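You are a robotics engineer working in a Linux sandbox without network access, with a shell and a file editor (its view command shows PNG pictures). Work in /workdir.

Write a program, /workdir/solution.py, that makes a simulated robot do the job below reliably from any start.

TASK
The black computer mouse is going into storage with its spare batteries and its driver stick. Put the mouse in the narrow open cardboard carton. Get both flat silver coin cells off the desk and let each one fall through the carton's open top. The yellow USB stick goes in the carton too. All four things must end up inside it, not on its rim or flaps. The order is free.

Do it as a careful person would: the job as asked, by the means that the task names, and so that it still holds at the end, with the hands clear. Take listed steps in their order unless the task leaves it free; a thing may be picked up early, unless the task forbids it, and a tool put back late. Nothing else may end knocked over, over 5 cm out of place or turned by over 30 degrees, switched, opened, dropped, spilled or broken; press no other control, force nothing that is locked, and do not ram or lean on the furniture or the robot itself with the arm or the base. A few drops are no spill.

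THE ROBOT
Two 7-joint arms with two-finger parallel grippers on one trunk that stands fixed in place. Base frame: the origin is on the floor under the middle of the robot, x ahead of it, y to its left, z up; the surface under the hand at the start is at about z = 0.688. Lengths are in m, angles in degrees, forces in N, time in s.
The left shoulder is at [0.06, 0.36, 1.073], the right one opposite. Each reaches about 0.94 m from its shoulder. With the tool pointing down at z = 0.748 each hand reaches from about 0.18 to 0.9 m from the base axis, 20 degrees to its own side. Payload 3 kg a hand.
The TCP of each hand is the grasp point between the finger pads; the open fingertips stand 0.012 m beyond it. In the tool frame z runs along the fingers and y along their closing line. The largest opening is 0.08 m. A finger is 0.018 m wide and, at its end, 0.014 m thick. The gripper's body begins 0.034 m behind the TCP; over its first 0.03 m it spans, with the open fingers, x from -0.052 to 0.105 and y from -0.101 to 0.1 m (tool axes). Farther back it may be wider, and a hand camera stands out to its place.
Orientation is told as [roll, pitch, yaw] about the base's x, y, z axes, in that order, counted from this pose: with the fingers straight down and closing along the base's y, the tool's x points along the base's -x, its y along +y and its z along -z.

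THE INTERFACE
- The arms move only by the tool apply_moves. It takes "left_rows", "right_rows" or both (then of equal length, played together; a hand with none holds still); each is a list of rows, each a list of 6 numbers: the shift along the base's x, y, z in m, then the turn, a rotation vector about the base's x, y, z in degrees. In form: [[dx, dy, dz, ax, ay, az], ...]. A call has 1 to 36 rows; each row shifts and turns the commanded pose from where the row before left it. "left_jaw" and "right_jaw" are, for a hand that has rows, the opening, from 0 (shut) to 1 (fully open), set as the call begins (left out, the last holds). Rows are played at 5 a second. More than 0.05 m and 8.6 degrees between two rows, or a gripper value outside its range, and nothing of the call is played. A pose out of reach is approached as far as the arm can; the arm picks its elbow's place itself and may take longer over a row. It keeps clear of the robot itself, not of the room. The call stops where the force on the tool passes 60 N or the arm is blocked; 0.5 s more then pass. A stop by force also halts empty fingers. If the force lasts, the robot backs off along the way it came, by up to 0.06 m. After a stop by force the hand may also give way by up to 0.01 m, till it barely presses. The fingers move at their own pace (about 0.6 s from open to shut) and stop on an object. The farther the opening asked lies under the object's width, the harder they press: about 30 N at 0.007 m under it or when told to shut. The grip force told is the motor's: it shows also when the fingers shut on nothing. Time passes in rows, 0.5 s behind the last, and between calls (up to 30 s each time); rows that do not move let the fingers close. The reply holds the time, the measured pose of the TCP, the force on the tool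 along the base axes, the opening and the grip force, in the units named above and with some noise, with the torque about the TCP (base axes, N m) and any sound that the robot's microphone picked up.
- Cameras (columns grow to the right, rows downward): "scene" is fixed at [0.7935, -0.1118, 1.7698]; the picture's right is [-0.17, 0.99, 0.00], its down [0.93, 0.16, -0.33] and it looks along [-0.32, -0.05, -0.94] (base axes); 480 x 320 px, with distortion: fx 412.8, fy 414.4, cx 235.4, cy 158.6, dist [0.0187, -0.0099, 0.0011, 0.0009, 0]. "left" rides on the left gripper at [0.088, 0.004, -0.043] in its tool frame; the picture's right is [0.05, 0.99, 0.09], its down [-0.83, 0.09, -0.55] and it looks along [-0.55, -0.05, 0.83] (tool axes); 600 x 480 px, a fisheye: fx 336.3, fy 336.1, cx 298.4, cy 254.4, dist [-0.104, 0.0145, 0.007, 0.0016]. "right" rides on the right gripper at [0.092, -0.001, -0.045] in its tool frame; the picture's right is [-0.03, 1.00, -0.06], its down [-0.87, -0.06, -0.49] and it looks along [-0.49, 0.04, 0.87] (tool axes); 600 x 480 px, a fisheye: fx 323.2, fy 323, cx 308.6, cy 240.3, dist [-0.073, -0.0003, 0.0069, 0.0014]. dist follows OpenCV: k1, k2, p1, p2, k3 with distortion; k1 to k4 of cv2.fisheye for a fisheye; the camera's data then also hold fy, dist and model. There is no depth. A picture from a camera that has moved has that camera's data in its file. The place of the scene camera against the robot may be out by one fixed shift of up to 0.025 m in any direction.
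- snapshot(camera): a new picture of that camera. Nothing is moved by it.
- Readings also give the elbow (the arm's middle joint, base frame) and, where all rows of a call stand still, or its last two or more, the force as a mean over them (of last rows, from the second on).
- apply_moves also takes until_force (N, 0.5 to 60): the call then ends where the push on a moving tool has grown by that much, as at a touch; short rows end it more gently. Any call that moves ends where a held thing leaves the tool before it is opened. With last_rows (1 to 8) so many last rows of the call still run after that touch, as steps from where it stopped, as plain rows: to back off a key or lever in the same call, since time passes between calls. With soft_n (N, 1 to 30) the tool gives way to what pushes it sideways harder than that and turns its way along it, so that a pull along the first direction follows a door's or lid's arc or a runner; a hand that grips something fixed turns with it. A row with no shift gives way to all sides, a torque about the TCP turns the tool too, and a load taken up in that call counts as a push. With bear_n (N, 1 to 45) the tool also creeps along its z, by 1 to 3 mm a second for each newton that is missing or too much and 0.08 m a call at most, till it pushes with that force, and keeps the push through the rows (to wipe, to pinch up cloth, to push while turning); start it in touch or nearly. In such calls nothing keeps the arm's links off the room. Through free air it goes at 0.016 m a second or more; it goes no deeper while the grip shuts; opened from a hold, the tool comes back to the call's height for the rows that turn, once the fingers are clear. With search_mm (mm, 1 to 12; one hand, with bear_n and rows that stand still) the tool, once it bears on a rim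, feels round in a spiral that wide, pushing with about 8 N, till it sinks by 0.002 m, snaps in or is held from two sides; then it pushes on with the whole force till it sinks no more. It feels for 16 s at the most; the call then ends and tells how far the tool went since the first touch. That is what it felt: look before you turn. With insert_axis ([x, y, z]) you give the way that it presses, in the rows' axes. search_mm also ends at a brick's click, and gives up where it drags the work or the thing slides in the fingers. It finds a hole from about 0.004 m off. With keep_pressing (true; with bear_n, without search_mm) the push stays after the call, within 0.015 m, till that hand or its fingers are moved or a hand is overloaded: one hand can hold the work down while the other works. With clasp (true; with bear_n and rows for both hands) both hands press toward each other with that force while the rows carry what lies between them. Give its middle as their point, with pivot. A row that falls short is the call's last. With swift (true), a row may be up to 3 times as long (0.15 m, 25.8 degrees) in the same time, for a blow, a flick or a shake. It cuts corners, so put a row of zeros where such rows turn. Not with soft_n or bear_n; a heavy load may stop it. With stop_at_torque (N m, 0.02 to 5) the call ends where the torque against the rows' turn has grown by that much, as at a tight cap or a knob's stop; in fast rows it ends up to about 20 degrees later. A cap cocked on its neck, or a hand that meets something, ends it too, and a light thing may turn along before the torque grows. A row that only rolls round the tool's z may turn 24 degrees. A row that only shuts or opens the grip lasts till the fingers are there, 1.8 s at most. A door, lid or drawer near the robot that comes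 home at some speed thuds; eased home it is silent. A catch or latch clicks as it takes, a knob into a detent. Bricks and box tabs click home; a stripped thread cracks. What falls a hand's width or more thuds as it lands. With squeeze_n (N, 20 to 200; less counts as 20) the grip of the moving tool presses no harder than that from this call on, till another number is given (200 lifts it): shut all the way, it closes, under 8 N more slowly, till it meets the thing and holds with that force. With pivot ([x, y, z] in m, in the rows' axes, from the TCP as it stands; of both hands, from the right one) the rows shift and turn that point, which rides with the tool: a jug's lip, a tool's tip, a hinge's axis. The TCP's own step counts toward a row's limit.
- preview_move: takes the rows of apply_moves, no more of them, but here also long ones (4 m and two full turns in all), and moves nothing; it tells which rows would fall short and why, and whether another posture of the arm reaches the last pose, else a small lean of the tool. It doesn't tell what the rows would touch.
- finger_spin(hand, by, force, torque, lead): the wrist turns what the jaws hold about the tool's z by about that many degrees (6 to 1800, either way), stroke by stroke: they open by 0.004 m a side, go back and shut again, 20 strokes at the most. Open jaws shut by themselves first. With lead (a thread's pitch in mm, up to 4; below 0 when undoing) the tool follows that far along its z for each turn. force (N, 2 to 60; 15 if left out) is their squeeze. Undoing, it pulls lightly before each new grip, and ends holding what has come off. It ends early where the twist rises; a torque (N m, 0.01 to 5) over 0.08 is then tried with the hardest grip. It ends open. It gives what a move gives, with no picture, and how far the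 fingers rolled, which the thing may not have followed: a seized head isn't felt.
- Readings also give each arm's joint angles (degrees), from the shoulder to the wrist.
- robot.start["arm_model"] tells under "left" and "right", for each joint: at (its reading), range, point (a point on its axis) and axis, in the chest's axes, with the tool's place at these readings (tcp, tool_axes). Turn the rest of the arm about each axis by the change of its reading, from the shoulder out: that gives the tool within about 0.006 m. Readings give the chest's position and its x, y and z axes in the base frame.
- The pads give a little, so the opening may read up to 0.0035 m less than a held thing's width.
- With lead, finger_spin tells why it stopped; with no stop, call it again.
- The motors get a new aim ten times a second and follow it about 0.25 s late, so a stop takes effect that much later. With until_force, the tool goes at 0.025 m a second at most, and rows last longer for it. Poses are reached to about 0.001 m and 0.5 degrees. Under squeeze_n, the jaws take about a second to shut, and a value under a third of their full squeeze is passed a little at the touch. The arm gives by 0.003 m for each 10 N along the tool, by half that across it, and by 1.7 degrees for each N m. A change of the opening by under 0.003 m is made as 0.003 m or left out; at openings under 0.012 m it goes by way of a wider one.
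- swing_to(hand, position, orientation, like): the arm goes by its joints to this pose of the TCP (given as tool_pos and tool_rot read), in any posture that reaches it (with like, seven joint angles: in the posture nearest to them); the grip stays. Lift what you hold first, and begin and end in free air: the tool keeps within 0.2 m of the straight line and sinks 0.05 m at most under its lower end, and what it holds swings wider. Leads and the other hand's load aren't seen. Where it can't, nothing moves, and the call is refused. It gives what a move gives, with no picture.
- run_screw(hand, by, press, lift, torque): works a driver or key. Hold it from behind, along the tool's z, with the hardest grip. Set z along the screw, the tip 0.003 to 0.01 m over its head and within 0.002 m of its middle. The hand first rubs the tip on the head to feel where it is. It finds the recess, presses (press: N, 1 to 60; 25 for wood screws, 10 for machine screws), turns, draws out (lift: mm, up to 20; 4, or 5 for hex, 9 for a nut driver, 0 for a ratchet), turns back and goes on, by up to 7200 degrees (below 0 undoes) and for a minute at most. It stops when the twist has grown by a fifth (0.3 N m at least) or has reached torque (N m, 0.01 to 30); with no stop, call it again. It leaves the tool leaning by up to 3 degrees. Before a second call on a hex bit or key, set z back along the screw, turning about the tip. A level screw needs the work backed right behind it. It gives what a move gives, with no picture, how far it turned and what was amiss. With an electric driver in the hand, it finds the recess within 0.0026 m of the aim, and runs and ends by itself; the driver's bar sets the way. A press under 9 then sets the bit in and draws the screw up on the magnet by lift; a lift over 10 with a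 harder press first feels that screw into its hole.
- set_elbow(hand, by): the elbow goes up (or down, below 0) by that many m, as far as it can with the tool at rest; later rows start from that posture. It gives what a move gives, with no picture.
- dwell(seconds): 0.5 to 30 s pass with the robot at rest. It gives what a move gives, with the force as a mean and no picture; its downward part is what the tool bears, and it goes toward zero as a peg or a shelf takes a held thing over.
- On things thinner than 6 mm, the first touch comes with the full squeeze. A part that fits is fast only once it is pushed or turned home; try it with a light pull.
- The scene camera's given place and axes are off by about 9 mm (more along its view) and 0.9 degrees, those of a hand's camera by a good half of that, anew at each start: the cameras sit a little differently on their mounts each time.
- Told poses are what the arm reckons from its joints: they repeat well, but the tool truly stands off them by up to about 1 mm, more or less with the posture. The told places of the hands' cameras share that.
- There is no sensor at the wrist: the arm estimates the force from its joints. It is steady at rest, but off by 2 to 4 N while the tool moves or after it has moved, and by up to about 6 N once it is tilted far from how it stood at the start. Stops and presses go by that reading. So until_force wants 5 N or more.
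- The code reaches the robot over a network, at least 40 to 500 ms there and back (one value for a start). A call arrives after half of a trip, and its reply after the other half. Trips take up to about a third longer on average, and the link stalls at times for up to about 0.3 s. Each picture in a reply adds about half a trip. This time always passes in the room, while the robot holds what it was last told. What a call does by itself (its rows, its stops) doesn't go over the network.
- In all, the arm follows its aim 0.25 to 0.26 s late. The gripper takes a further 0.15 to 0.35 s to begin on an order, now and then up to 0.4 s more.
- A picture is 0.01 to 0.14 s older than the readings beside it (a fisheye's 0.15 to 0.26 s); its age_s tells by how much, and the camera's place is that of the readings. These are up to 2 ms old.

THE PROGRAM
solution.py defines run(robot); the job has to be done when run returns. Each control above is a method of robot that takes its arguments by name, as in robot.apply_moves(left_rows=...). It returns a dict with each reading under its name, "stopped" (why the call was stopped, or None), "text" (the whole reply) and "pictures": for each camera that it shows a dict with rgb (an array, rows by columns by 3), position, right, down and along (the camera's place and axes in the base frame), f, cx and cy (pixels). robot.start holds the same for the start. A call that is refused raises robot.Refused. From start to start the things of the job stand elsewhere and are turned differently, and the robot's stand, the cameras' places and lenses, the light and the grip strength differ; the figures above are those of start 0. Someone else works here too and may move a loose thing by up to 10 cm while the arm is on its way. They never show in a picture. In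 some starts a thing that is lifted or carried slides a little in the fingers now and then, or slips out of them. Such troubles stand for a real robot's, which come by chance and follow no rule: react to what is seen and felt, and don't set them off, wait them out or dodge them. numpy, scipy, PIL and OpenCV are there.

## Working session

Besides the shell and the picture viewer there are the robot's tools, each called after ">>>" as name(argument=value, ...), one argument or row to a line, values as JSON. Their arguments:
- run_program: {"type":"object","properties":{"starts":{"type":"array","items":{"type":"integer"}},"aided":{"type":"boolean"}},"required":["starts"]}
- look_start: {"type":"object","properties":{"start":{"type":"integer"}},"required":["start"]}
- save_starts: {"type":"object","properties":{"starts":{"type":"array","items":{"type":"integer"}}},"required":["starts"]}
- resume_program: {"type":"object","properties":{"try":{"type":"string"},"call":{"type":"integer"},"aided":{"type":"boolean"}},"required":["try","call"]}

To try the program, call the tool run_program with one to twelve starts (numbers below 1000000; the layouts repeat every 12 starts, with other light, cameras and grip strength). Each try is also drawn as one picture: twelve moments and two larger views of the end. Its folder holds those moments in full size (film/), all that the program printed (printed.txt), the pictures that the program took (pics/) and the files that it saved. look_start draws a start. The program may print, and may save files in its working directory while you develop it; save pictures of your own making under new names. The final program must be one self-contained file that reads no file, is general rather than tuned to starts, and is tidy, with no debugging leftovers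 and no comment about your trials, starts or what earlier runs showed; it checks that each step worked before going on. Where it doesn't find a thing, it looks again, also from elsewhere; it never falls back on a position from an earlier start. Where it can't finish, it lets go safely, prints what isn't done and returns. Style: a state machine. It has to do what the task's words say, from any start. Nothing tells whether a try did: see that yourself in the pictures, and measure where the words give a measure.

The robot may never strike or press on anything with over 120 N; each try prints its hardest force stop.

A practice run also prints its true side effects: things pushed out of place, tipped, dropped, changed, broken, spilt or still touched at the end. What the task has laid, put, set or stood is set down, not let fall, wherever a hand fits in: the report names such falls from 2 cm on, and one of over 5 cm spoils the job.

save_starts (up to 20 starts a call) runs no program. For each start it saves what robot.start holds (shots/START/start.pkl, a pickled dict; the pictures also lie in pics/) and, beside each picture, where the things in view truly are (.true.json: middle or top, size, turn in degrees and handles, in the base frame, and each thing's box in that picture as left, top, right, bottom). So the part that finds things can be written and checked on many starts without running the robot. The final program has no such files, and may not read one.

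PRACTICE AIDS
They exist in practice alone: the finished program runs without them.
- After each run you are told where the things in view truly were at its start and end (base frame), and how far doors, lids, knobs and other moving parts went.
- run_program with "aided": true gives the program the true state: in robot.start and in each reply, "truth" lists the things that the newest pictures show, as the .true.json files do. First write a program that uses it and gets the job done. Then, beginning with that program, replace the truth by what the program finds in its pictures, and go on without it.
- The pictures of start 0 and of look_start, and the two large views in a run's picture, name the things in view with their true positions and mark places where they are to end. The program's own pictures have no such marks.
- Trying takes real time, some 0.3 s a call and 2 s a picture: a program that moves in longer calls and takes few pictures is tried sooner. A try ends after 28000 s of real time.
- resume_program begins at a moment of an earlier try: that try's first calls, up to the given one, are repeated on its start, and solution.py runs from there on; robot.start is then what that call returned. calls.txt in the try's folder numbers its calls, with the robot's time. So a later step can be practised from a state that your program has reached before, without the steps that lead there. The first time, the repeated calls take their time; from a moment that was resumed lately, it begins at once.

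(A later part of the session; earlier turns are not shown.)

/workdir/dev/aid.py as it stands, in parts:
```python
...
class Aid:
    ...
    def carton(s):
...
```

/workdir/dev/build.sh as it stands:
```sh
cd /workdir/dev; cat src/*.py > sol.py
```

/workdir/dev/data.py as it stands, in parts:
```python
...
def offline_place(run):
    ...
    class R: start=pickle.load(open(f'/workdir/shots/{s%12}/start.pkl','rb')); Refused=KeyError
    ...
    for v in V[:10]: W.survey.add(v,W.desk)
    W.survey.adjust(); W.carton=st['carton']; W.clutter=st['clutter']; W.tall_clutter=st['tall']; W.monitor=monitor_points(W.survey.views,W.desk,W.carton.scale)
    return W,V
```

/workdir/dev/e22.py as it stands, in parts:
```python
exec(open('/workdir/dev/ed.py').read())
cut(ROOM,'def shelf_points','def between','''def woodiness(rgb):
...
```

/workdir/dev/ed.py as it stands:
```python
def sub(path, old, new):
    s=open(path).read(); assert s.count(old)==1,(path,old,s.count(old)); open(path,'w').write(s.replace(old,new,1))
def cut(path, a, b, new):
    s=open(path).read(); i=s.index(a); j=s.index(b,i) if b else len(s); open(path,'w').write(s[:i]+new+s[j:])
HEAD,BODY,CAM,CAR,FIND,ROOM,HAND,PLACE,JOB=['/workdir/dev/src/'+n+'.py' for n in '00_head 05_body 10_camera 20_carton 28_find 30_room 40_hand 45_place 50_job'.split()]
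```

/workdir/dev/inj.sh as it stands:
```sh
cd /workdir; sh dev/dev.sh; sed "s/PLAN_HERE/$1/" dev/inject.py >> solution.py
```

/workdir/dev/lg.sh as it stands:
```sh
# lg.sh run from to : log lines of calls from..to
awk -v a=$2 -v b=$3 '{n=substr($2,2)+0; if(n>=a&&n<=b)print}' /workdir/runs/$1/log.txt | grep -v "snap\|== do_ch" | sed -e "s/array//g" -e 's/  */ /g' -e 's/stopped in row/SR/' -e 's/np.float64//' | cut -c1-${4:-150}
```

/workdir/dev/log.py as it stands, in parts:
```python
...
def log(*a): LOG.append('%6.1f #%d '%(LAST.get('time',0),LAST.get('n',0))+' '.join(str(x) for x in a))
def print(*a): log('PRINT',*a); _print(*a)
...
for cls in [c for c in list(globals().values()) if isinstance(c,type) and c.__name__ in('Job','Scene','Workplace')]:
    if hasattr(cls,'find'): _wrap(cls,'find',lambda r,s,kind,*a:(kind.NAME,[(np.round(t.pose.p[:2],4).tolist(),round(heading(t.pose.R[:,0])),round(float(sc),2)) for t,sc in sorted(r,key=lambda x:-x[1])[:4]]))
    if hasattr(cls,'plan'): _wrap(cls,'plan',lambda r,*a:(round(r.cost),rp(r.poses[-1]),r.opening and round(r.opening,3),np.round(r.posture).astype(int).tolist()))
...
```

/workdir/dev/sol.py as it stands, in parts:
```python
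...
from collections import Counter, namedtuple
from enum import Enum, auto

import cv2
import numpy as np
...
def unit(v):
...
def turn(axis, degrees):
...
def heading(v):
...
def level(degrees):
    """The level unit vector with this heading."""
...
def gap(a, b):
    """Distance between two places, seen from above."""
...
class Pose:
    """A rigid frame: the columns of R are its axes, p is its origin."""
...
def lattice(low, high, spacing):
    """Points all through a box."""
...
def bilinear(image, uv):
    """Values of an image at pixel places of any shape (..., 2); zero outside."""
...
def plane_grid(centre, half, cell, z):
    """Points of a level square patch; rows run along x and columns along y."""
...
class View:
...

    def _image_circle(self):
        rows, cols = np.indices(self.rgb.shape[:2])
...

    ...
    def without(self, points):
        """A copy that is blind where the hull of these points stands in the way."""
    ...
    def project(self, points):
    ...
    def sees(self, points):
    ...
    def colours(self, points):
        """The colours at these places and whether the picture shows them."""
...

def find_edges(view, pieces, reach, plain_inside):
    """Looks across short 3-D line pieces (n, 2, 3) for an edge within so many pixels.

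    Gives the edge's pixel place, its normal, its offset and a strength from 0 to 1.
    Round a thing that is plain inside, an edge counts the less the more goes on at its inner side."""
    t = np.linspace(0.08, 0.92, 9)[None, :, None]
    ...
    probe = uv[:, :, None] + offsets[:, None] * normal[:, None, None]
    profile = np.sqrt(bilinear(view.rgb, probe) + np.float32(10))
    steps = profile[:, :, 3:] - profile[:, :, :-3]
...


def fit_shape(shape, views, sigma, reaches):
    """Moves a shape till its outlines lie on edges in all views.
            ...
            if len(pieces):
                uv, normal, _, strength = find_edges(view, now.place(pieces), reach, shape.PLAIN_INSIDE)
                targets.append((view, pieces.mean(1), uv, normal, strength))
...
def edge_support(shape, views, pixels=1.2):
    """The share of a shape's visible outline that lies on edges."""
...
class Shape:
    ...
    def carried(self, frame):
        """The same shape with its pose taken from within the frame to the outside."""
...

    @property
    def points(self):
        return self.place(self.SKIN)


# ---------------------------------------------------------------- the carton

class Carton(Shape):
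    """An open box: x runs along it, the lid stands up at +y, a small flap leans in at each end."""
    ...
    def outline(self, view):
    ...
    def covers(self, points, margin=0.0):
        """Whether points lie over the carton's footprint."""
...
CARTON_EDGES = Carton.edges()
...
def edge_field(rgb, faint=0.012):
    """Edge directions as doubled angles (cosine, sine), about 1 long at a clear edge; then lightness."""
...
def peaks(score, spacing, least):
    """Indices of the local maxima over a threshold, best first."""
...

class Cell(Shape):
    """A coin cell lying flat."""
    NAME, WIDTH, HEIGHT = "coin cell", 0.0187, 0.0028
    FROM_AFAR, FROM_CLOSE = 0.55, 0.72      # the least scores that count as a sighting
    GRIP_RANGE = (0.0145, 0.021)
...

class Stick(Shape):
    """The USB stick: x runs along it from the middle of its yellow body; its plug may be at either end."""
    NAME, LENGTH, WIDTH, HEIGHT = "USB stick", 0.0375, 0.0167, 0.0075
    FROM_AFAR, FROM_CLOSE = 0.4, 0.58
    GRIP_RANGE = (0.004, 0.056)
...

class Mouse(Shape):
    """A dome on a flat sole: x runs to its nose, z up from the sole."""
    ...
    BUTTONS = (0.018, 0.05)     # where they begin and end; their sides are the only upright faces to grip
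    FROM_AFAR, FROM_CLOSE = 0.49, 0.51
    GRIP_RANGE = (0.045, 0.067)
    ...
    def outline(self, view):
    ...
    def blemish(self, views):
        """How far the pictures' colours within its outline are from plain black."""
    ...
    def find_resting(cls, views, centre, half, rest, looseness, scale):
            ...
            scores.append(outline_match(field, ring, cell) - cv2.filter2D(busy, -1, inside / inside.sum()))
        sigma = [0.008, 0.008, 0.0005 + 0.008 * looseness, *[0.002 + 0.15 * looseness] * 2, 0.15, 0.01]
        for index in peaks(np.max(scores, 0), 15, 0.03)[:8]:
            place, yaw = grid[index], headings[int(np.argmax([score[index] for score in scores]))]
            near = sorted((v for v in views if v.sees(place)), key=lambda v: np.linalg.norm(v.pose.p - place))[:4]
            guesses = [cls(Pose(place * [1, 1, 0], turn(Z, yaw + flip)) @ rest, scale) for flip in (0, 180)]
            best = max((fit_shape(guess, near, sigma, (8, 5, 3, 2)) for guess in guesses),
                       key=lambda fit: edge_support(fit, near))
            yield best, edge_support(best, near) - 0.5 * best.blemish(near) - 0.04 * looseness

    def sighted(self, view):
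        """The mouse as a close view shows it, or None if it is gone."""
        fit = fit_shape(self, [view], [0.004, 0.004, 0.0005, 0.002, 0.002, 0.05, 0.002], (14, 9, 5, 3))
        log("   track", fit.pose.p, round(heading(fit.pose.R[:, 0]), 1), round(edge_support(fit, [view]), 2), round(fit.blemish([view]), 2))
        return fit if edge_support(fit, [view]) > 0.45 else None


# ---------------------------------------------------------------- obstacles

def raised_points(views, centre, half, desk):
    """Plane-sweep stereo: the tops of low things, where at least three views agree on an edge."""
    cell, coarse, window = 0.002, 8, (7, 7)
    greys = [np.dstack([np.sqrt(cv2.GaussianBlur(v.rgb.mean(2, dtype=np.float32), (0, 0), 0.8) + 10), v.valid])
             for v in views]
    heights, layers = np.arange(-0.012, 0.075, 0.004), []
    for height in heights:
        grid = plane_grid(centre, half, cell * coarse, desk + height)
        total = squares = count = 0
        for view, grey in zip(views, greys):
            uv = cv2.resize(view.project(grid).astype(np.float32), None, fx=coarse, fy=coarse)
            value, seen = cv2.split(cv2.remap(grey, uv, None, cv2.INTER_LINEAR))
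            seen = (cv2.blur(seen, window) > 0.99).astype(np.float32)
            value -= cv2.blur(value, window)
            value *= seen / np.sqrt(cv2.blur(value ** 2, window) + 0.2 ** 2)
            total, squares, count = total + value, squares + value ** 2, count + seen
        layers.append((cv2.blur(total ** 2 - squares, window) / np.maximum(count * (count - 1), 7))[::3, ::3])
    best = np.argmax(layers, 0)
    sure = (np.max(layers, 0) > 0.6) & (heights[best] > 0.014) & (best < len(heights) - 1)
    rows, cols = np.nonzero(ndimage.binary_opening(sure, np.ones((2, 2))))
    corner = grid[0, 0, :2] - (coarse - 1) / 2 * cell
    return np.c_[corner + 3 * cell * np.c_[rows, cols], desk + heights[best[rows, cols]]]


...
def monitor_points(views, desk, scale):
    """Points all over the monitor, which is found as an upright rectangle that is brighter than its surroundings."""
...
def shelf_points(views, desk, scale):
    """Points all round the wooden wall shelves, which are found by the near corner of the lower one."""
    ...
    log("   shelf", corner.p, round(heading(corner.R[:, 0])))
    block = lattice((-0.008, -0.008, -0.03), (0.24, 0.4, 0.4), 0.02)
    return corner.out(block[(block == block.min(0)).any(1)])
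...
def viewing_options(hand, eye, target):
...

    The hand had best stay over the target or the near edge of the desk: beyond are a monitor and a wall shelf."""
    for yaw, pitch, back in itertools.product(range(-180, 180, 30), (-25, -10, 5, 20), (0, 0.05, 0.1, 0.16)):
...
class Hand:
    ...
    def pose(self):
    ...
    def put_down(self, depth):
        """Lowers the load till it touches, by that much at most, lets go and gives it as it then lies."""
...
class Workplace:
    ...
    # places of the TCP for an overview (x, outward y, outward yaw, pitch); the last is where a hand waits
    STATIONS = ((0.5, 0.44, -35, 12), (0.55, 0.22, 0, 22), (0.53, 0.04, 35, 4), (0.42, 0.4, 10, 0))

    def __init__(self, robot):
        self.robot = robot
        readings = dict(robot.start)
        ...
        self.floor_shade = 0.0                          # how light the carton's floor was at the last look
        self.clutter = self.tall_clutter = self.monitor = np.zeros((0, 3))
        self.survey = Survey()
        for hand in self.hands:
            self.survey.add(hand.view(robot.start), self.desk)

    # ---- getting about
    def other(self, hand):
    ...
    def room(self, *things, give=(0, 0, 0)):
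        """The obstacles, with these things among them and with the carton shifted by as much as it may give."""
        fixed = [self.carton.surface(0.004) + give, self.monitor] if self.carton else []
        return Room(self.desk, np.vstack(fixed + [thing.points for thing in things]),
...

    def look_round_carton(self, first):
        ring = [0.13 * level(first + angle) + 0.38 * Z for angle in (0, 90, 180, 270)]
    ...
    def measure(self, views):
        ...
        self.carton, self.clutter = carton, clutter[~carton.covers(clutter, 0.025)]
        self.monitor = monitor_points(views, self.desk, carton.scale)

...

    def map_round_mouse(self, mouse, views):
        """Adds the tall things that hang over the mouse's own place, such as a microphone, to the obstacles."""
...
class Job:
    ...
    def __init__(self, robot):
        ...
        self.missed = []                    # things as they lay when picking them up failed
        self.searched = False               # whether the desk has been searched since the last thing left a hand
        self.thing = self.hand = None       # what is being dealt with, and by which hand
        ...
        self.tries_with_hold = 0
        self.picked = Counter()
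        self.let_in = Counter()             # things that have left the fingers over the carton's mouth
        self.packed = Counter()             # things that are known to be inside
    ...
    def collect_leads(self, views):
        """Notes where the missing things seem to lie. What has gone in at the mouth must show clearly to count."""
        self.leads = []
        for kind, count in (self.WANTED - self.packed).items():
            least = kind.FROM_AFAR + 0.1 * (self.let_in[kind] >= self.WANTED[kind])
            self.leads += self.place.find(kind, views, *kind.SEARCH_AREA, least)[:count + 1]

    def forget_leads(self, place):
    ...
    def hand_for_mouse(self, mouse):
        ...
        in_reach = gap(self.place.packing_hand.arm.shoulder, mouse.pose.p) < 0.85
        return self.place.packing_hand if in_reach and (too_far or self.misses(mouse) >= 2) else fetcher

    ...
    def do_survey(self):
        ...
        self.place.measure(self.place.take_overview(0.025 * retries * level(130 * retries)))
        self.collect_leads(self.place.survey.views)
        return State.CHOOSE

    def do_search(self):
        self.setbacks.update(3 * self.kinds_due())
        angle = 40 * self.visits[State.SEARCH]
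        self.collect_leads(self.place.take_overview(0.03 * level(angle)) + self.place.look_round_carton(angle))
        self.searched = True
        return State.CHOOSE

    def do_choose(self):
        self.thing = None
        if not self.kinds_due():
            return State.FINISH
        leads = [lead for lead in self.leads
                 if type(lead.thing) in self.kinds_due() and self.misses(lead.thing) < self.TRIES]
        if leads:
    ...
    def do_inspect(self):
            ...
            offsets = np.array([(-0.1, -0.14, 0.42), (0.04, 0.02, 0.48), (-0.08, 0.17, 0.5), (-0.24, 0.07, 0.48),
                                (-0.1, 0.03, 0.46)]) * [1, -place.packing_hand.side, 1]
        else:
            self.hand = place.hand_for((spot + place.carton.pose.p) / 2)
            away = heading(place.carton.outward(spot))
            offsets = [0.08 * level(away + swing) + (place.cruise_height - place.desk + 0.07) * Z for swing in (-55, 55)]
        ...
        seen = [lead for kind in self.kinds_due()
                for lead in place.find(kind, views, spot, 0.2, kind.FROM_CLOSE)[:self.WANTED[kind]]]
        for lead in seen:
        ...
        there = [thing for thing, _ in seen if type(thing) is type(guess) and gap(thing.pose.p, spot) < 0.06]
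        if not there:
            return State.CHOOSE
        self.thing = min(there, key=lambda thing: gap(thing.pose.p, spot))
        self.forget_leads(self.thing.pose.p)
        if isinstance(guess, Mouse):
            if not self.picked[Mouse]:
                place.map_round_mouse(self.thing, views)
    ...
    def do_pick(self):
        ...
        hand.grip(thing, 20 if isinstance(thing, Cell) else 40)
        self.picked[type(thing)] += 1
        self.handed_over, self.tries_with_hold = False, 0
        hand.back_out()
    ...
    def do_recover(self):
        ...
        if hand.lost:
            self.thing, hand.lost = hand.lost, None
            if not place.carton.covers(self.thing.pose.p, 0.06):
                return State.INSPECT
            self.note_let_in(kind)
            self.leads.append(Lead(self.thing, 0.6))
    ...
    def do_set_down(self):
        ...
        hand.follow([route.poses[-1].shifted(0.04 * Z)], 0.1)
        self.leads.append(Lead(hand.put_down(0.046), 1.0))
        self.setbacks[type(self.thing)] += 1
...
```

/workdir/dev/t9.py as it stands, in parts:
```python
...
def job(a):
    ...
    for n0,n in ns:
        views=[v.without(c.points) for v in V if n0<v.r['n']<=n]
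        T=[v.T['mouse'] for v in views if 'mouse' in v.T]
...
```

```bash
cd /workdir/dev && cat > e23.py <<'E'
exec(open('/workdir/dev/ed.py').read())
sub(HEAD,'from enum import Enum, auto\n','from enum import Enum, auto\nfrom functools import cached_property\n')
sub(CAM,'    def _image_circle(self):','''    @cached_property
    def lifted(self):
        """The picture with its darkest parts smoothed and spread, so that black shows against nearly black."""
        grey = cv2.GaussianBlur(self.rgb.mean(2, dtype=np.float32), (0, 0), 1.2)[..., None]
        return grey + np.clip((grey - 8) / 24, 0, 1) * (self.rgb - grey) + 25 * (1 - np.exp(-grey / 8))

    def _image_circle(self):''')
sub(CAR,'np.sqrt(bilinear(view.rgb, probe) + np.float32(10))','np.sqrt(bilinear(view.lifted if plain_black else view.rgb, probe) + np.float32(10))')
for f in (CAR,FIND):
    s=open(f).read().replace('plain_inside','plain_black').replace('PLAIN_INSIDE','PLAIN_BLACK').replace('that is plain inside,','that is plain black,'); open(f,'w').write(s)
sub(CAR,'''    @property
    def top(self):''','''    @property
    def screen(self):
        """Points whose hull hides the carton in a picture, but not what lies right at its foot."""
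        points = CARTON_EDGES.reshape(-1, 3)
        return self.place(points * np.where(points[:, 2:] < 0.8 * self.RIM, [0.92, 0.84, 1], 1))

    @property
    def top(self):''')
# changes
sub(FIND,'class Cell(Shape):','''def changed_places(views, earlier, grid):
    """Places where a palm-sized patch looks different than it did from the same viewpoints, the clearest first."""
    total, count, near = 0, 0, np.ones((5, 5), np.uint8)
    for view in views:
        twin = min(earlier, key=lambda other: np.linalg.norm(other.pose.p - view.pose.p))
        (now, seen_now), (then, seen_then) = view.colours(grid), twin.colours(grid)
        now, then = (np.log(cv2.GaussianBlur(rgb.mean(2), (0, 0), 1.2) + 0.006)
                     for rgb in (now / view.white, then / twin.white))
        seen = cv2.erode((seen_now & seen_then).astype(np.uint8), near)
        change = np.maximum(now - cv2.dilate(then, near), cv2.erode(then, near) - now)
        total, count = total + seen * np.clip(change / 0.3, 0, 1), count + seen
    return [grid[index] for index in peaks(cv2.GaussianBlur(total / np.maximum(count, 3), (0, 0), 9), 20, 0.55)]


class Cell(Shape):''')
sub(FIND,'''    FROM_AFAR, FROM_CLOSE = 0.55, 0.72      # the least scores that count as a sighting''','''    FROM_AFAR, FROM_CLOSE, IF_EXPECTED = 0.55, 0.72, 0.57       # the least scores that count as a sighting''')
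sub(FIND,'FROM_AFAR, FROM_CLOSE = 0.4, 0.58','FROM_AFAR, FROM_CLOSE, IF_EXPECTED = 0.4, 0.58, 0.35')
sub(FIND,'FROM_AFAR, FROM_CLOSE = 0.49, 0.51','FROM_AFAR, FROM_CLOSE, IF_EXPECTED = 0.49, 0.53, 0.37')
cut(FIND,'''        sigma = [0.008, 0.008, 0.0005 + 0.008 * looseness''',None,'''        for index in peaks(np.max(scores, 0), 15, 0.03)[:8]:
            place, yaw = grid[index], headings[int(np.argmax([score[index] for score in scores]))]
            near = sorted((v for v in views if v.sees(place)), key=lambda v: np.linalg.norm(v.pose.p - place))[:4]
            guesses = [cls(Pose(place * [1, 1, 0], turn(Z, yaw + flip)) @ rest, scale) for flip in (0, 180)]
            best, support = cls.best_fit(guesses, near, looseness, (8, 5, 3, 2))
            yield best, support - 0.5 * best.blemish(near)

    @classmethod
    def find_faint(cls, views, centre, half, desk, scale):
        """Tries every heading and place in a small square, for a mouse whose outline is partly lost in shadow."""
        shifts = plane_grid((0, 0), half, 0.003, 0).reshape(-1, 3)
        fields = [cv2.GaussianBlur(edge_field(view.lifted / view.white, 0.008)[..., :2], (0, 0), 0.8)
                  * view.valid[..., None] for view in views]
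        for rest, looseness in cls.RESTS:
            rated = []
            for yaw in range(0, 360, 10):
                mouse, score = cls(Pose([*centre[:2], desk] + scale * rest.p, turn(Z, yaw) @ rest.R), scale), 0
                for view, field in zip(views, fields):
                    pieces = mouse.place(mouse.outline(view))
                    u, v = unit(np.diff(view.project(pieces), axis=1)[:, 0]).T
                    edges = bilinear(field, view.project(pieces.mean(1) + shifts[:, None]))
                    score = score + (edges * np.c_[u * u - v * v, -2 * u * v]).sum((1, 2))
                rated.append((score.max(), mouse.carried(Pose(shifts[score.argmax()]))))
            rated.sort(key=lambda pair: -pair[0])
            yield cls.best_fit([mouse for _, mouse in rated[:4]], views, looseness, (3, 2))

    @staticmethod
    def best_fit(guesses, views, looseness, reaches):
        """The best of the guesses once they are fitted, and its support less a charge for a loosely fixed pose."""
        sigma = [0.008, 0.008, 0.0005 + 0.008 * looseness, *[0.002 + 0.15 * looseness] * 2, 0.15, 0.01]
        best = max((fit_shape(guess, views, sigma, reaches) for guess in guesses), key=lambda fit: edge_support(fit, views))
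        return best, edge_support(best, views) - 0.04 * looseness

    def sighted(self, view):
        """The mouse as a close view shows it, or None if it is gone."""
        sigma = [0.004, 0.004, 0.0005, 0.002, 0.002, 0.05, 0.002]
        fit = max((fit_shape(self, [view], sigma, reaches) for reaches in ((14, 9, 5, 3), (5, 3))),
                  key=lambda fit: edge_support(fit, [view]))
        log("   track", fit.pose.p, round(heading(fit.pose.R[:, 0]), 1), round(edge_support(fit, [view]), 2), round(fit.blemish([view]), 2))
        return fit if edge_support(fit, [view]) > 0.4 else None

''')
sub(FIND,'''class Cell(Shape):''','''class LooseThing(Shape):
    """Something to be packed. Each kind has its way to be found in pictures and to be sighted from close by."""

    @classmethod
    def find_faint(cls, views, centre, half, desk, scale):
        """Looks harder, where one is known to lie."""
        return cls.find(views, centre, half, desk, scale)


class Cell(LooseThing):''')
sub(FIND,'class Stick(Shape)','class Stick(LooseThing)'); sub(FIND,'class Mouse(Shape)','class Mouse(LooseThing)')
sub(ROOM,'lattice((-0.008, -0.008, -0.03)','lattice((-0.022, -0.006, -0.03)')
sub(ROOM,'beyond are a monitor and a wall shelf."""','beyond are the monitor and the shelves."""')
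# workplace
sub(PLACE,'''    STATIONS = ((0.5, 0.44, -35, 12), (0.55, 0.22, 0, 22), (0.53, 0.04, 35, 4), (0.42, 0.4, 10, 0))
''','''    STATIONS = ((0.5, 0.44, -35, 12), (0.55, 0.22, 0, 22), (0.53, 0.04, 35, 4), (0.42, 0.4, 10, 0))
    # the same for a look at the wall, with how much higher they are
    WALL_STATIONS = ((0.38, 0.32, 15, -30, 0.27 * Z), (0.45, 0.16, 30, -35, 0.2 * Z))
''')
sub(PLACE,'''self.tall_clutter = self.monitor = np.zeros((0, 3))
''','''self.tall_clutter = self.furniture = np.zeros((0, 3))
        self.first_views = []                           # the desk as it was before anything was moved
''')
sub(PLACE,'+ give, self.monitor]','+ give, self.furniture]')
sub(PLACE,'''        for hand in self.hands:
            self.park(hand)
        for hand, station''','''        for hand in self.hands:
            self.go_to_station(hand, *self.STATIONS[-1])
        for hand, station''')
sub(PLACE,'''    def look_round_carton(self''','''    def look_at_wall(self):
        hand, views = self.hands[0], []
        for station in self.WALL_STATIONS:
            self.go_to_station(hand, *station)
            views.append(self.look(hand))
        self.park(hand)
        return views

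    def look_round_carton(self''')
cut(PLACE,'        self.monitor = monitor_points','    def map_round_mouse','''        self.first_views = [view.without(carton.points) for view in views]

    def map_furniture(self):
        scale = self.carton.scale
        self.furniture = np.vstack([monitor_points(self.survey.views, self.desk, scale),
                                    shelf_points(self.look_at_wall(), self.desk, scale)])

    def in_reach(self, place):
        return place[0] > 0.22 and any(gap(hand.arm.shoulder, place) < 0.95 for hand in self.hands)

    def find(self, finder, views, centre, half, least):
        """Leads to those of the things that a finder gives which lie on the desk outside the carton, the best first."""
        views = [view.without(self.carton.screen) for view in views]
        leads = []
        for thing, score in finder(views, centre, half, self.desk, self.carton.scale) if views else []:
            place = thing.pose.p
            bare = isinstance(thing, Mouse) or (np.linalg.norm((self.clutter - place)[:, :2], axis=1) < 0.02).sum() <= 3
            if score > least and bare and self.in_reach(place) and not self.carton.covers(place):
                leads.append(Lead(thing, score))
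        return sorted(leads, key=lambda lead: -lead.score)

    def changes(self, overview):
        """Places within reach where something has come or gone since the first overview."""
        views = [view.without(self.carton.points) for view in overview]
        grid = plane_grid(*Mouse.SEARCH_AREA, 0.0025, self.desk + 0.008)
        return list(filter(self.in_reach, changed_places(views, self.first_views, grid)))

''')
# job
sub(JOB,'''        self.searched = False               # whether''','''        self.expected = []                  # things that are known to lie about there, however faintly they show
        self.mouse_origin = None            # where the mouse lay, once it has been taken from there
        self.searched = False               # whether''')
sub(JOB,'        self.picked = Counter()\n','')
sub(JOB,'''What has gone in at the mouth must show clearly to count."""''','''What has been dealt with before must show clearly to count."""''')
sub(JOB,'''            least = kind.FROM_AFAR + 0.1 * (self.let_in[kind] >= self.WANTED[kind])
            self.leads += self.place.find(kind, views, *kind.SEARCH_AREA, least)[:count + 1]
''','''            dealt_with = self.let_in[kind] >= self.WANTED[kind] or (kind is Mouse and self.mouse_moved)
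            least = kind.FROM_AFAR + 0.1 * dealt_with
            self.leads += self.place.find(kind.find, views, *kind.SEARCH_AREA, least)[:count + 1]

    def expect(self, thing, score):
        self.expected.append(thing)
        self.leads.append(Lead(thing, score))

    def expected_near(self, thing):
        return [other for other in self.expected if type(other) is type(thing) and gap(other.pose.p, thing.pose.p) < 0.06]
''')
sub(JOB,'''    @property
    def carton_gone(self):''','''    @property
    def mouse_moved(self):
        return self.mouse_origin is not None

    @property
    def carton_gone(self):''')
sub(JOB,'self.misses(mouse) >= 2) else','self.misses(mouse) >= self.TRIES - 1) else')
sub(JOB,'''        self.collect_leads(self.place.survey.views)
''','''        self.place.map_furniture()
        self.collect_leads(self.place.survey.views)
''')
cut(JOB,'    def do_search','    def do_choose','''    def do_search(self):
        place, angle = self.place, 40 * self.visits[State.SEARCH]
        self.setbacks.update(3 * self.kinds_due())
        mouse_astray = self.mouse_moved and Mouse in self.kinds_due()
        overview = place.take_overview(0.03 * (not mouse_astray) * level(angle))
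        self.collect_leads(overview + place.look_round_carton(angle))
        if mouse_astray:
            for spot in [spot for spot in place.changes(overview) if gap(spot, self.mouse_origin) > 0.06][:1]:
                self.expect(Mouse(Pose(spot), place.carton.scale), Mouse.FROM_AFAR)
        self.searched = True
        return State.CHOOSE

''')
sub(JOB,'''* [1, -place.packing_hand.side, 1]
''','''* [1, -place.packing_hand.side, 1]
            if self.mouse_moved and gap(spot, self.mouse_origin) > 0.25:
                offsets *= 0.78
''')
sub(JOB,'place.find(kind, views, spot, 0.2, kind.FROM_CLOSE)','place.find(kind.find, views, spot, 0.2, kind.FROM_CLOSE)')
sub(JOB,'''        if not there:
            return State.CHOOSE
''','''        if not there and self.expected_near(guess):
            there = [thing for thing, _ in place.find(guess.find_faint, views, spot, 0.05, guess.IF_EXPECTED)[:1]]
        if not there:
            return State.CHOOSE
''')
sub(JOB,'if not self.picked[Mouse]:','if not self.mouse_moved:')
sub(JOB,'''        self.picked[type(thing)] += 1
''','''        self.expected = [other for other in self.expected if other not in self.expected_near(thing)]
        if is_mouse:
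            self.leads = [lead for lead in self.leads if not isinstance(lead.thing, Mouse)]
            self.mouse_origin = self.mouse_origin if self.mouse_moved else thing.pose.p
''')
sub(JOB,'''            self.thing, hand.lost = hand.lost, None
''','''            self.thing, hand.lost = hand.lost, None
            if kind is not Mouse:       # the mouse may tumble some way off, the others land where they fall
                self.expected.append(self.thing)
''')
sub(JOB,'self.leads.append(Lead(hand.put_down(0.046), 1.0))','self.expect(hand.put_down(0.046), 1.0)')
sub('/workdir/dev/log.py','lambda r,s,kind,*a:(kind.NAME,','lambda r,s,kind,*a:(kind.__self__.NAME+kind.__name__[4:],')
E
python3 e23.py && cd .. && sh dev/build.sh && cd dev && sed -i 's/W.monitor=/W.furniture=/' data.py && sed -i 's/c\.points/c.screen/g' t7.py t9.py && python3 t7.py | tail -3 && grep -n "picked" src/*.py; time python3 t9.py - '018*' '019*' > /tmp/b.txt; awk '{print}' /tmp/b.txt | sed 's/ | \([^|]*\) | .* \(f0\.[0-9]*\)$/ | \1 \2/' | paste - - | cut -c1-130
```

```text
[(array([0.759, 0.17 , 0.726]), 0.65)] [(array([0.759, 0.17 , 0.726]), 0.65)]
[(array([0.759, 0.17 , 0.726]), 0.53)] [(array([0.759, 0.17 , 0.726]), 0.53)]
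0
8_14 28 far  t0 | 0.71 [1,1,1] y0 f0.42 f0.50	8_14 236 far  t0 | 0.76 [1,1,1] y0 f0.38 f0.52
8_14 263 near t0 | 0.66 [0,0,1] y0 f0.37 f0.29	8_3 29 far  t0 | 0.77 [0,-1,0] y0 f0.64 f0.40
8_3 176 near t0 | 0.68 [0,0,0] y0 f0.39 f0.33	8_3 277 far  t114 | - f0.43 f0.42
8_4 28 far  t0 | 0.80 [-1,-1,0] y0 f0.51 f0.41	8_4 244 far  t0 | 0.82 [-1,-1,0] y0 f0.52 f0.50
8_4 266 near t0 | 0.68 [0,-2,0] y0 f0.39 f0.30	8_6 29 far  t0 | 0.75 [-2,0,1] y1 f0.40 f0.42
8_6 176 near t0 | 0.67 [0,0,1] y0 f0.36 f0.29	8_8 28 far  t0 | 0.81 [-1,0,0] y-1 f0.53 f0.49
8_8 189 near t0 | 0.60 [1,-1,0] y-1 f0.38 f0.29	8_9 28 far  t0 | 0.76 [0,0,1] y-2 f0.53 f0.50
8_9 197 near t0 | 0.65 [1,0,1] y-1 f0.41 f0.33	8_9 233 near t0 | 0.69 [1,-1,1] y0 f0.41 f0.34
9_24 29 far  t0 | 0.85 [1,-1,-2] y-2 f0.55 f0.52	9_24 241 far  t0 | 0.84 [0,-1,-2] y-1 f0.52 f0.48
9_24 306 near t0 | 0.75 [0,-1,-2] y0 f0.47 f0.35	9_25 29 far  t0 | 0.80 [-1,-1,-1] y0 f0.51 f0.45
9_25 185 near t0 | 0.71 [0,-1,-1] y0 f0.36 f0.33	9_26 29 far  t0 | 0.71 [2,3,1] y0 f0.42 f0.47
9_26 196 near t0 | 0.59 [1,1,1] y0 f0.37 f0.29	9_26 233 near t0 | 0.57 [1,1,1] y0 f0.38 f0.30
9_27 83 far  t0 | 0.58 [-1,0,0] y-1 f0.48 f0.45	9_27 255 far  t0 | 0.61 [-2,-2,0] y-2 f0.47 f0.53
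9_27 303 far  t0 | 0.62 [-1,-2,0] y-2 f0.39 f0.33	9_27 326 near t0 | 0.61 [0,-2,0] y-1 f0.36 f0.35
9_27 429 far  t111 | - f0.43 f0.43	9_28 28 far  t0 | 0.76 [1,2,0] y0 f0.51 f0.46
9_28 231 near t0 | 0.64 [1,0,0] y0 f0.38 f0.27	9_28 293 near t169 | 0.36 [8,-9,4] y179 f0.42 f0.39
9_28 343 far  t169 | 0.39 [-2,-16,4] y-164 f0.52 f0.43	9_28 394 far  t169 | - f0.50 f0.41
9_28 444 far  t169 | - f0.55 f0.42	9_28 494 far  t169 | - f0.51 f0.43
9_29 28 far  t0 | 0.82 [0,1,-1] y0 f0.52 f0.47	9_29 249 far  t0 | 0.81 [0,0,-1] y-1 f0.53 f0.46
9_29 299 far  t0 | 0.80 [0,0,-1] y0 f0.53 f0.48	9_29 349 far  t0 | 0.82 [0,0,-1] y-1 f0.45 f0.47
9_29 412 far  t0 | 0.81 [0,0,-1] y0 f0.45 f0.41	9_29 460 far  t0 | 0.83 [0,0,-1] y-1 f0.45 f0.41
9_29 509 far  t0 | 0.83 [1,0,-1] y-2 f0.43 f0.44	9_29 558 far  t0 | 0.81 [0,0,-1] y-1 f0.45 f0.38
9_29 581 near t0 | 0.74 [0,0,-1] y0 f0.44 f0.34	9_30 29 far  t0 | 0.77 [-1,0,1] y1 f0.44 f0.41
9_30 231 far  t0 | 0.77 [-1,0,1] y2 f0.39 f0.38	9_30 251 near t0 | 0.71 [0,0,1] y0 f0.37 f0.28
9_31 28 far  t0 | 0.81 [-1,1,-1] y0 f0.45 f0.46	9_31 255 far  t0 | 0.81 [-1,1,-1] y-1 f0.37 f0.44
9_31 276 near t0 | 0.72 [0,0,-1] y0 f0.37 f0.31	9_31 381 far  t108 | -0.50 [-7,-13,-32] y99 f0.44 f0.39
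9_32 28 far  t0 | 0.82 [0,1,1] y0 f0.47 f0.47	9_32 248 near t0 | 0.72 [1,0,0] y0 f0.38 f0.31
9_33 29 far  t0 | 0.77 [-1,-2,0] y-1 f0.56 f0.51	9_33 175 near t0 | 0.65 [0,-1,-1] y-1 f0.34 f0.32
9_34 28 far  t0 | 0.77 [1,2,-1] y0 f0.52 f0.48	9_34 189 near t0 | 0.66 [1,1,-1] y-1 f0.39 f0.31
9_35 29 far  t0 | 0.78 [2,2,-1] y-1 f0.55 f0.42	9_35 174 near t0 | 0.70 [1,0,-2] y0 f0.39 f0.29
real	4m0.257s
user	7m35.541s
sys	0m7.565s
```

```bash
cd /workdir && sed -i 's/= 0.49, 0.53, 0.37/= 0.49, 0.52, 0.37/' dev/src/28_find.py && sh dev/inj.sh "['carton_pick','carton_release','taker','over']" && cat dev/brief.py | head -30
```

```text
# brief.py RUN... : one short block per run
import sys,re,numpy as np
for run in sys.argv[1:]:
    L=open(f'/workdir/runs/{run}/log.txt').read().split('\n')
    num=lambda s:[float(x) for x in re.findall(r'-?\d+\.?\d*',s)]
    sup=[(np.mean(num(l.split('support')[1]) or [9]),l.split()[1]) for l in L if 'carton support' in l]
    F=sorted([(round(np.linalg.norm(num(l.split(' F ')[1].split(']')[0]))),l.split()[1],l.split()[2]) for l in L if ' F [' in l and 'stopped in row' not in l],reverse=True)[:2]
    print(*[str(x).replace("np.float64","").replace(" ","").replace("\x27","") for x in (run,'sup',[(round(a,2),b) for a,b in sorted(sup)[:2]],'F',F,'plans',[int(num(l.split('plan')[1])[0]) for l in L if '> plan' in l],'in',[num(l.split('inside')[1])[:3] for l in L if ' inside ' in l],'refit',[l.split()[-2] for l in L if 'refit' in l],'search',sum('do_search' in l for l in L),'ref',sum('REFUSED' in l for l in L))])
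```

>>> run_program(
  starts=[7,27,28],
  aided=true,
)

```text
start 7: the program ran to its end; ended at 910 s after 564 calls; force stops 0; side effects: mouse was dropped, not set down; picture: runs/022_start7/film.png
truly, at the start (base frame, m): mouse middle [0.599, -0.653, 0.797], turned -82.0 degrees; open game pad carton middle [0.867, -0.008, 0.883], turned -14.0 degrees; old coin cell middle [0.608, 0.098, 0.778], turned -44.0 degrees; coin cell middle [0.632, -0.012, 0.778], turned 10.0 degrees; usb stick middle [0.646, -0.072, 0.781], turned 2.0 degrees; front keyboard left alt key middle [0.566, -0.262, 0.804], slid to -0.0 (shut 0.0, open 0.004); front keyboard space key middle [0.575, -0.335, 0.805], slid to -0.0 (shut 0.0, open 0.004); front keyboard system key middle [0.563, -0.237, 0.804], slid to -0.0 (shut 0.0, open 0.004); front keyboard c key middle [0.589, -0.291, 0.804], slid to -0.0 (shut 0.0, open 0.004); front keyboard x key middle [0.587, -0.271, 0.804], slid to -0.0 (shut 0.0, open 0.004); front keyboard v key middle [0.592, -0.311, 0.804], slid to -0.0 (shut 0.0, open 0.004); front keyboard z key middle [0.584, -0.252, 0.804], slid to -0.0 (shut 0.0, open 0.004); front keyboard b key middle [0.594, -0.33, 0.804], slid to -0.0 (shut 0.0, open 0.004); front keyboard left control key middle [0.559, -0.213, 0.804], slid to -0.0 (shut 0.0, open 0.004); front keyboard n key middle [0.596, -0.35, 0.804], slid to -0.0 (shut 0.0, open 0.004); front keyboard left shift key middle [0.58, -0.22, 0.804], slid to -0.0 (shut 0.0, open 0.004)
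truly, at the end (base frame, m): mouse middle [0.556, -0.683, 0.793], turned -73.0 degrees; open game pad carton middle [0.867, -0.008, 0.883], turned -14.0 degrees; old coin cell middle [0.847, -0.017, 0.781], turned 177.0 degrees; coin cell middle [0.868, -0.009, 0.781], turned 101.0 degrees; usb stick middle [0.904, -0.013, 0.783], turned -131.0 degrees
truly, parts that move: front keyboard left alt key slides from 0 (shut) to 4 (open) mm: -0 at the start, -0 to -0 on the way, -0 at the end; front keyboard space key slides from 0 (shut) to 4 (open) mm: -0 at the start, -0 to -0 on the way, -0 at the end; front keyboard system key slides from 0 (shut) to 4 (open) mm: -0 at the start, -0 to -0 on the way, -0 at the end; front keyboard c key slides from 0 (shut) to 4 (open) mm: -0 at the start, -0 to -0 on the way, -0 at the end; front keyboard x key slides from 0 (shut) to 4 (open) mm: -0 at the start, -0 to -0 on the way, -0 at the end; front keyboard v key slides from 0 (shut) to 4 (open) mm: -0 at the start, -0 to -0 on the way, -0 at the end; front keyboard z key slides from 0 (shut) to 4 (open) mm: -0 at the start, -0 to -0 on the way, -0 at the end; front keyboard b key slides from 0 (shut) to 4 (open) mm: -0 at the start, -0 to -0 on the way, -0 at the end
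pick: the carton is no longer where it was
release: the coin cell slipped out of the fingers
pick: the carton is no longer where it was
pick: the mouse slipped out of the fingers
pick: the mouse slipped out of the fingers
pick: the right hand finds no free way to the mouse
pick: the right hand finds no free way to the mouse
pick: the right hand finds no free way to the mouse
pick: the right hand finds no free way to the mouse
pick: the right hand finds no free way to the mouse
Not done: 1 mouse is not in the carton.

start 27: the program ran to its end; ended at 1454 s after 733 calls; force stops 0; side effects: none; picture: runs/022_start27/film.png
truly, at the start (base frame, m): mouse middle [0.519, -0.329, 0.805], turned -77.0 degrees; open game pad carton middle [0.69, 0.49, 0.892], turned 87.0 degrees; old coin cell middle [0.423, 0.28, 0.786], turned -80.0 degrees; coin cell middle [0.427, 0.21, 0.786], turned 10.0 degrees; usb stick middle [0.493, 0.266, 0.788], turned 123.0 degrees; front keyboard v key middle [0.48, 0.016, 0.812], slid to -0.0 (shut 0.0, open 0.004); front keyboard f key middle [0.498, 0.03, 0.812], slid to -0.0 (shut 0.0, open 0.004); front keyboard c key middle [0.476, 0.035, 0.812], slid to -0.0 (shut 0.0, open 0.004); front keyboard g key middle [0.502, 0.01, 0.812], slid to -0.0 (shut 0.0, open 0.004); front keyboard b key middle [0.485, -0.004, 0.812], slid to -0.0 (shut 0.0, open 0.004); front keyboard space key middle [0.466, -0.011, 0.812], slid to -0.0 (shut 0.0, open 0.004); front keyboard t key middle [0.521, 0.019, 0.812], slid to -0.0 (shut 0.0, open 0.004); front keyboard d key middle [0.494, 0.049, 0.812], slid to -0.0 (shut 0.0, open 0.004); front keyboard r key middle [0.516, 0.039, 0.812], slid to -0.0 (shut 0.0, open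 0.004); front keyboard h key middle [0.506, -0.01, 0.812], slid to -0.0 (shut 0.0, open 0.004); front keyboard x key middle [0.472, 0.055, 0.812], slid to -0.0 (shut 0.0, open 0.004)
truly, at the end (base frame, m): mouse middle [0.585, 0.259, 0.805], turned -90.0 degrees; open game pad carton middle [0.69, 0.49, 0.892], turned 87.0 degrees; old coin cell middle [0.696, 0.489, 0.788], turned 122.0 degrees; coin cell middle [0.713, 0.439, 0.788], turned 139.0 degrees; microphone gain knob middle [0.455, -0.474, 1.024], turned to 0.0 degrees (shut 0.0, open 240.0); microphone middle [0.454, -0.469, 0.975], turned to -0.1 degrees (shut -20.0, open 30.0); microphone light button middle [0.424, -0.514, 0.972], slid to -0.0 (shut 0.0, open 0.002); microphone mute button middle [0.429, -0.53, 0.975], slid to -0.0 (shut 0.0, open 0.002); headphones middle [0.488, -0.553, 0.889], turned -100.0 degrees; microphone arm upper link middle [0.612, -0.663, 0.961], turned to 0.0 degrees (shut -5.0, open 70.0); coiled usb lead middle [0.611, -0.671, 0.928], turned -85.0 degrees
truly, parts that move: front keyboard v key slides from 0 (shut) to 4 (open) mm: -0 at the start, -0 to -0 on the way, -0 at the end; front keyboard f key slides from 0 (shut) to 4 (open) mm: -0 at the start, -0 to -0 on the way, -0 at the end; front keyboard c key slides from 0 (shut) to 4 (open) mm: -0 at the start, -0 to -0 on the way, -0 at the end; front keyboard g key slides from 0 (shut) to 4 (open) mm: -0 at the start, -0 to -0 on the way, -0 at the end; front keyboard b key slides from 0 (shut) to 4 (open) mm: -0 at the start, -0 to -0 on the way, -0 at the end; front keyboard space key slides from 0 (shut) to 4 (open) mm: -0 at the start, -0 to -0 on the way, -0 at the end; front keyboard t key slides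 from 0 (shut) to 4 (open) mm: -0 at the start, -0 to -0 on the way, -0 at the end; front keyboard d key slides from 0 (shut) to 4 (open) mm: -0 at the start, -0 to -0 on the way, -0 at the end
pick: the carton is no longer where it was
release: the carton is no longer where it was
pick: the coin cell is no longer where it was
hand_over: the mouse slipped out of the fingers
Not done: 1 mouse is not in the carton.

start 28: the program ran to its end; ended at 921 s after 550 calls; force stops 0; side effects: mouse was dropped, not set down; picture: runs/022_start28/film.png
truly, at the start (base frame, m): mouse middle [0.564, -0.567, 0.816], turned -82.0 degrees; open game pad carton middle [0.779, 0.244, 0.906], turned 67.0 degrees; old coin cell middle [0.567, 0.17, 0.796], turned -98.0 degrees; coin cell middle [0.502, 0.194, 0.796], turned 144.0 degrees; usb stick middle [0.589, 0.028, 0.799], turned -171.0 degrees
truly, at the end (base frame, m): mouse middle [0.661, 0.151, 0.816], turned 3.0 degrees; open game pad carton middle [0.779, 0.244, 0.906], turned 67.0 degrees; usb stick middle [0.773, 0.248, 0.803], turned -46.0 degrees; microphone gain knob middle [0.488, -0.711, 1.04], turned to 0.0 degrees (shut 0.0, open 240.0); microphone middle [0.487, -0.705, 0.99], turned to -0.0 degrees (shut -20.0, open 30.0)
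truly, parts that move: microphone gain knob turns from 0 (shut) to 240 (open) degrees: 0 at the start, 0 to 0 on the way, 0 at the end; microphone turns from -20 (shut) to 30 (open) degrees: -0 at the start, -0 to -0 on the way, -0 at the end; microphone light button slides from 0 (shut) to 2 (open) mm: -0 at the start, -0 to -0 on the way, -0 at the end; microphone mute button slides from 0 (shut) to 2 (open) mm: -0 at the start, -0 to -0 on the way, -0 at the end; battery tester test button slides from 0 (shut) to 2 (open) mm: -0 at the start, -0 to -0 on the way, -0 at the end; rear keyboard left control key slides from 0 (shut) to 4 (open) mm: -0 at the start, -0 to -0 on the way, -0 at the end; front keyboard escape key slides from 0 (shut) to 4 (open) mm: -0 at the start, -0 to -0 on the way, -0 at the end; rear keyboard left shift key slides from 0 (shut) to 4 (open) mm: -0 at the start, -0 to -0 on the way, -0 at the end
pick: the carton is no longer where it was
release: the carton is no longer where it was
release: the coin cell slipped out of the fingers
pick: the USB stick is no longer where it was
pick: the USB stick slipped out of the fingers
hand_over: the mouse slipped out of the fingers
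pick: the left hand finds no free way to the mouse
pick: the right hand finds no free way to the mouse
pick: the right hand finds no free way to the mouse
pick: the left hand finds no free way to the mouse
pick: the left hand finds no free way to the mouse
Not done: 1 mouse is not in the carton.
```

```bash
cd /workdir; n=$(grep -m1 "track" runs/022_start7/log.txt | awk '{print substr($2,2)}'); sh dev/lg.sh 022_start7 $((n-8)) $((n+105)) 165 | grep -v "swing\|carton support\|== do_rec" | head -60
```

```text
 471.7 #287 apply r [0.62, -0.6497, 0.8928] [0, 0, 7] w 0.08 F [-0.2, 1.1, 0.6] 
 474.1 #291 track [ 0.5993 -0.6521 0.7771] 7.3 0.63 0.17
 476.6 #292 apply r [0.6217, -0.65, 0.8374] [0, 0, 7] w 0.08 F [-0.3, 1.1, 1.1] 
 477.6 #294 track [ 0.6005 -0.6518 0.7774] 7.1 0.63 0.2
 481.0 #295 apply r [0.6205, -0.6488, 0.8023] [0, 0, 7] w 0.08 F [-0.1, 0.9, 2.0] 
 483.2 #296 apply r [0.6211, -0.6489, 0.8043] [0, 0, 7] w 0.0566 F [-1.8, 2.0, 6.2] 
 483.2 #296 TRUE M [0.598, -0.651, 0.797] -83.0 0 ('right', ([22., -1., 5.]), ([23., 1., 7.]))
 487.1 #297 apply r [0.6197, -0.65, 0.9718] [0, 0, 7] w 0.0 F [0.3, 1.0, 0.3] SR 16 (right hand): the held thing left the tool; the commanded pose is now th 
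 487.1 #297 TRUE M [0.63, -0.649, 0.797] -83.0 0
 487.1 #297 PRINT pick: the mouse slipped out of the fingers
 489.5 #298 apply r [0.6204, -0.6502, 1.1768] [0, 0, 7] w 0.0 F [-0.1, -0.9, 0.5] 
 489.5 #298 == do_inspect
 516.3 #318 > find ('mouse', [([0.6301, -0.649], 6, 0.65)]) 3.4s
 516.3 #318 == do_pick
 516.3 #318 > plan (14, '[0.652, -0.647, 0.803][0, 0, 6]', 0.08, [26, 45, -83, 75, 45, 96, -56]) 0.1s
 531.5 #325 apply r [0.653, -0.6467, 0.8926] [0, 0, 6] w 0.0796 F [-0.5, 0.8, 1.3] 
 533.8 #329 track [ 0.6304 -0.6489 0.7773] 6.7 0.61 0.15
 536.3 #330 apply r [0.6527, -0.6468, 0.8382] [0, 0, 6] w 0.0796 F [-0.5, 0.8, 0.4] 
 537.4 #332 track [ 0.6326 -0.6488 0.7771] 7.6 0.58 0.19
 540.7 #333 apply r [0.6511, -0.6463, 0.8029] [0, 0, 6] w 0.0796 F [-1.8, 0.7, 0.6] 
 542.9 #334 apply r [0.6517, -0.6463, 0.8046] [0, 0, 6] w 0.0566 F [0.6, 2.8, 4.2] 
 548.3 #335 apply r [0.6506, -0.6463, 1.1682] [0, 0, 6] w 0.0048 F [-0.3, -0.1, 0.8] SR 24 (right hand): the held thing left the tool; the commanded pose is now th [
 548.3 #335 TRUE M [0.556, -0.683, 0.793] -73.0 168
 548.3 #335 PRINT pick: the mouse slipped out of the fingers
 549.7 #336 apply r [0.6512, -0.6473, 1.1766] [0, 0, 6] w 0.0 F [-0.4, 0.1, 0.3] 
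 549.7 #336 == do_inspect
 578.7 #357 > find ('mouse', [([0.5515, -0.6828], -161, 0.78)]) 5.7s
 578.7 #357 == do_inspect
 609.2 #376 > find ('mouse', [([0.5504, -0.683], -161, 0.64)]) 3.7s
 609.2 #376 == do_pick
 609.2 #376 PRINT pick: the right hand finds no free way to the mouse
 609.2 #376 == do_inspect
 638.5 #395 > find ('mouse', [([0.5506, -0.6828], -161, 0.64)]) 4.0s
 638.5 #395 == do_pick
 638.5 #395 PRINT pick: the right hand finds no free way to the mouse
 638.5 #395 == do_inspect
```

```bash
cd /workdir && for s in 27 28; do grep "INJECT\|PRINT\|TRUE M\|find ('mouse\|do_search\|shelf\|meeting" runs/022_start$s/log.txt | sed 's/  */ /g' | cut -c1-150 | tail -24; echo; done
```

```text
 571.0 #316 meeting 106 0 0 [0.58 0.2791 0.1992] 90
 612.1 #335 INJECT drop
 614.3 #336 TRUE M [0.58, 0.349, 0.805] 0.0 0
 618.8 #337 PRINT hand_over: the mouse slipped out of the fingers
 650.2 #359 > find ('mouse', []) 8.2s
 650.2 #359 == do_search
 740.9 #411 > find ('mouse', []) 12.1s
 781.5 #430 > find ('mouse', []) 7.5s
 781.5 #430 > find ('mouse_faint', [([0.5804, 0.349], 91, 0.54)]) 3.6s
 874.3 #471 > find ('mouse', []) 9.1s
 874.3 #471 > find ('mouse_faint', [([0.5876, 0.2604], -1, 0.55)]) 3.8s
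 963.2 #512 > find ('mouse', []) 9.2s
 963.2 #512 > find ('mouse_faint', [([0.586, 0.2591], 0, 0.54)]) 3.6s
1049.6 #552 > find ('mouse', []) 8.7s
1049.6 #552 > find ('mouse_faint', [([0.5861, 0.26], 1, 0.55)]) 4.0s
1138.1 #593 > find ('mouse', []) 8.8s
1138.1 #593 > find ('mouse_faint', [([0.5855, 0.26], -1, 0.54)]) 3.7s
1224.0 #632 > find ('mouse', []) 7.8s
1224.0 #632 > find ('mouse_faint', [([0.5858, 0.2593], 0, 0.56)]) 3.3s
1308.5 #671 > find ('mouse', []) 9.0s
1308.5 #671 > find ('mouse_faint', [([0.5862, 0.2592], -1, 0.53), ([0.5942, 0.2456], 152, 0.37)]) 3.5s
1394.5 #711 > find ('mouse', []) 9.2s
1394.5 #711 > find ('mouse_faint', [([0.5866, 0.2593], -1, 0.52)]) 3.8s
1454.4 #733 PRINT Not done: 1 mouse is not in the carton.

 494.8 #311 INJECT drop
 496.8 #312 TRUE M [0.661, 0.151, 0.816] 3.0 0
 501.0 #313 PRINT hand_over: the mouse slipped out of the fingers
 534.1 #336 > find ('mouse', []) 7.6s
 534.1 #336 == do_search
 609.6 #387 > find ('mouse', []) 11.2s
 651.0 #409 > find ('mouse', []) 9.5s
 651.0 #409 > find ('mouse_faint', [([0.6618, 0.1514], 93, 0.55)]) 3.7s
 651.0 #409 PRINT pick: the left hand finds no free way to the mouse
 695.6 #431 > find ('mouse', []) 6.1s
 695.6 #431 > find ('mouse_faint', [([0.6609, 0.152], 92, 0.55)]) 3.9s
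 695.6 #431 PRINT pick: the right hand finds no free way to the mouse
 732.5 #451 > find ('mouse', []) 7.2s
 732.5 #451 > find ('mouse_faint', [([0.6612, 0.1518], 93, 0.53)]) 3.9s
 732.5 #451 PRINT pick: the right hand finds no free way to the mouse
 781.1 #476 > find ('mouse', []) 10.5s
 781.1 #476 > find ('mouse_faint', [([0.6618, 0.1517], 93, 0.58)]) 3.8s
 781.1 #476 PRINT pick: the left hand finds no free way to the mouse
 781.1 #476 == do_search
 864.7 #527 > find ('mouse', []) 11.6s
 905.2 #548 > find ('mouse', []) 7.5s
 905.2 #548 > find ('mouse_faint', [([0.6619, 0.1514], 93, 0.55)]) 3.3s
 905.2 #548 PRINT pick: the left hand finds no free way to the mouse
 921.2 #550 PRINT Not done: 1 mouse is not in the carton.
```

```bash
cd /workdir && cp solution.py /tmp/inj_solution.py && cat > solution.py <<'E'
import numpy as np
def run(robot):
    def show(tag,r):
        s=robot.snapshot(camera='right'); m=[t for t in s.get('truth',[]) if t['name']=='mouse']
        print(tag,r['time'],r['right_width'],r['right_grasp_force'],(r['stopped'] or '')[:50],m and (np.round(1e3*(np.array(m[0]['centre'])-r['right_tool_pos'])),m[0]['tilt']))
    show('grip',robot.dwell(seconds=.5))
    for k in range(8):
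        show('up',robot.apply_moves(right_rows=[[0,0,.002 if k<2 else .01,0,0,0]]*5))
E
grep -n "^29[4-7]\|^ *29[4-7]" runs/022_start7/calls.txt | cut -c1-160
```

```text
294:294 477.8 s snapshot
295:295 481.0 s apply_moves
296:296 483.2 s apply_moves
297:297 487.1 s apply_moves
```

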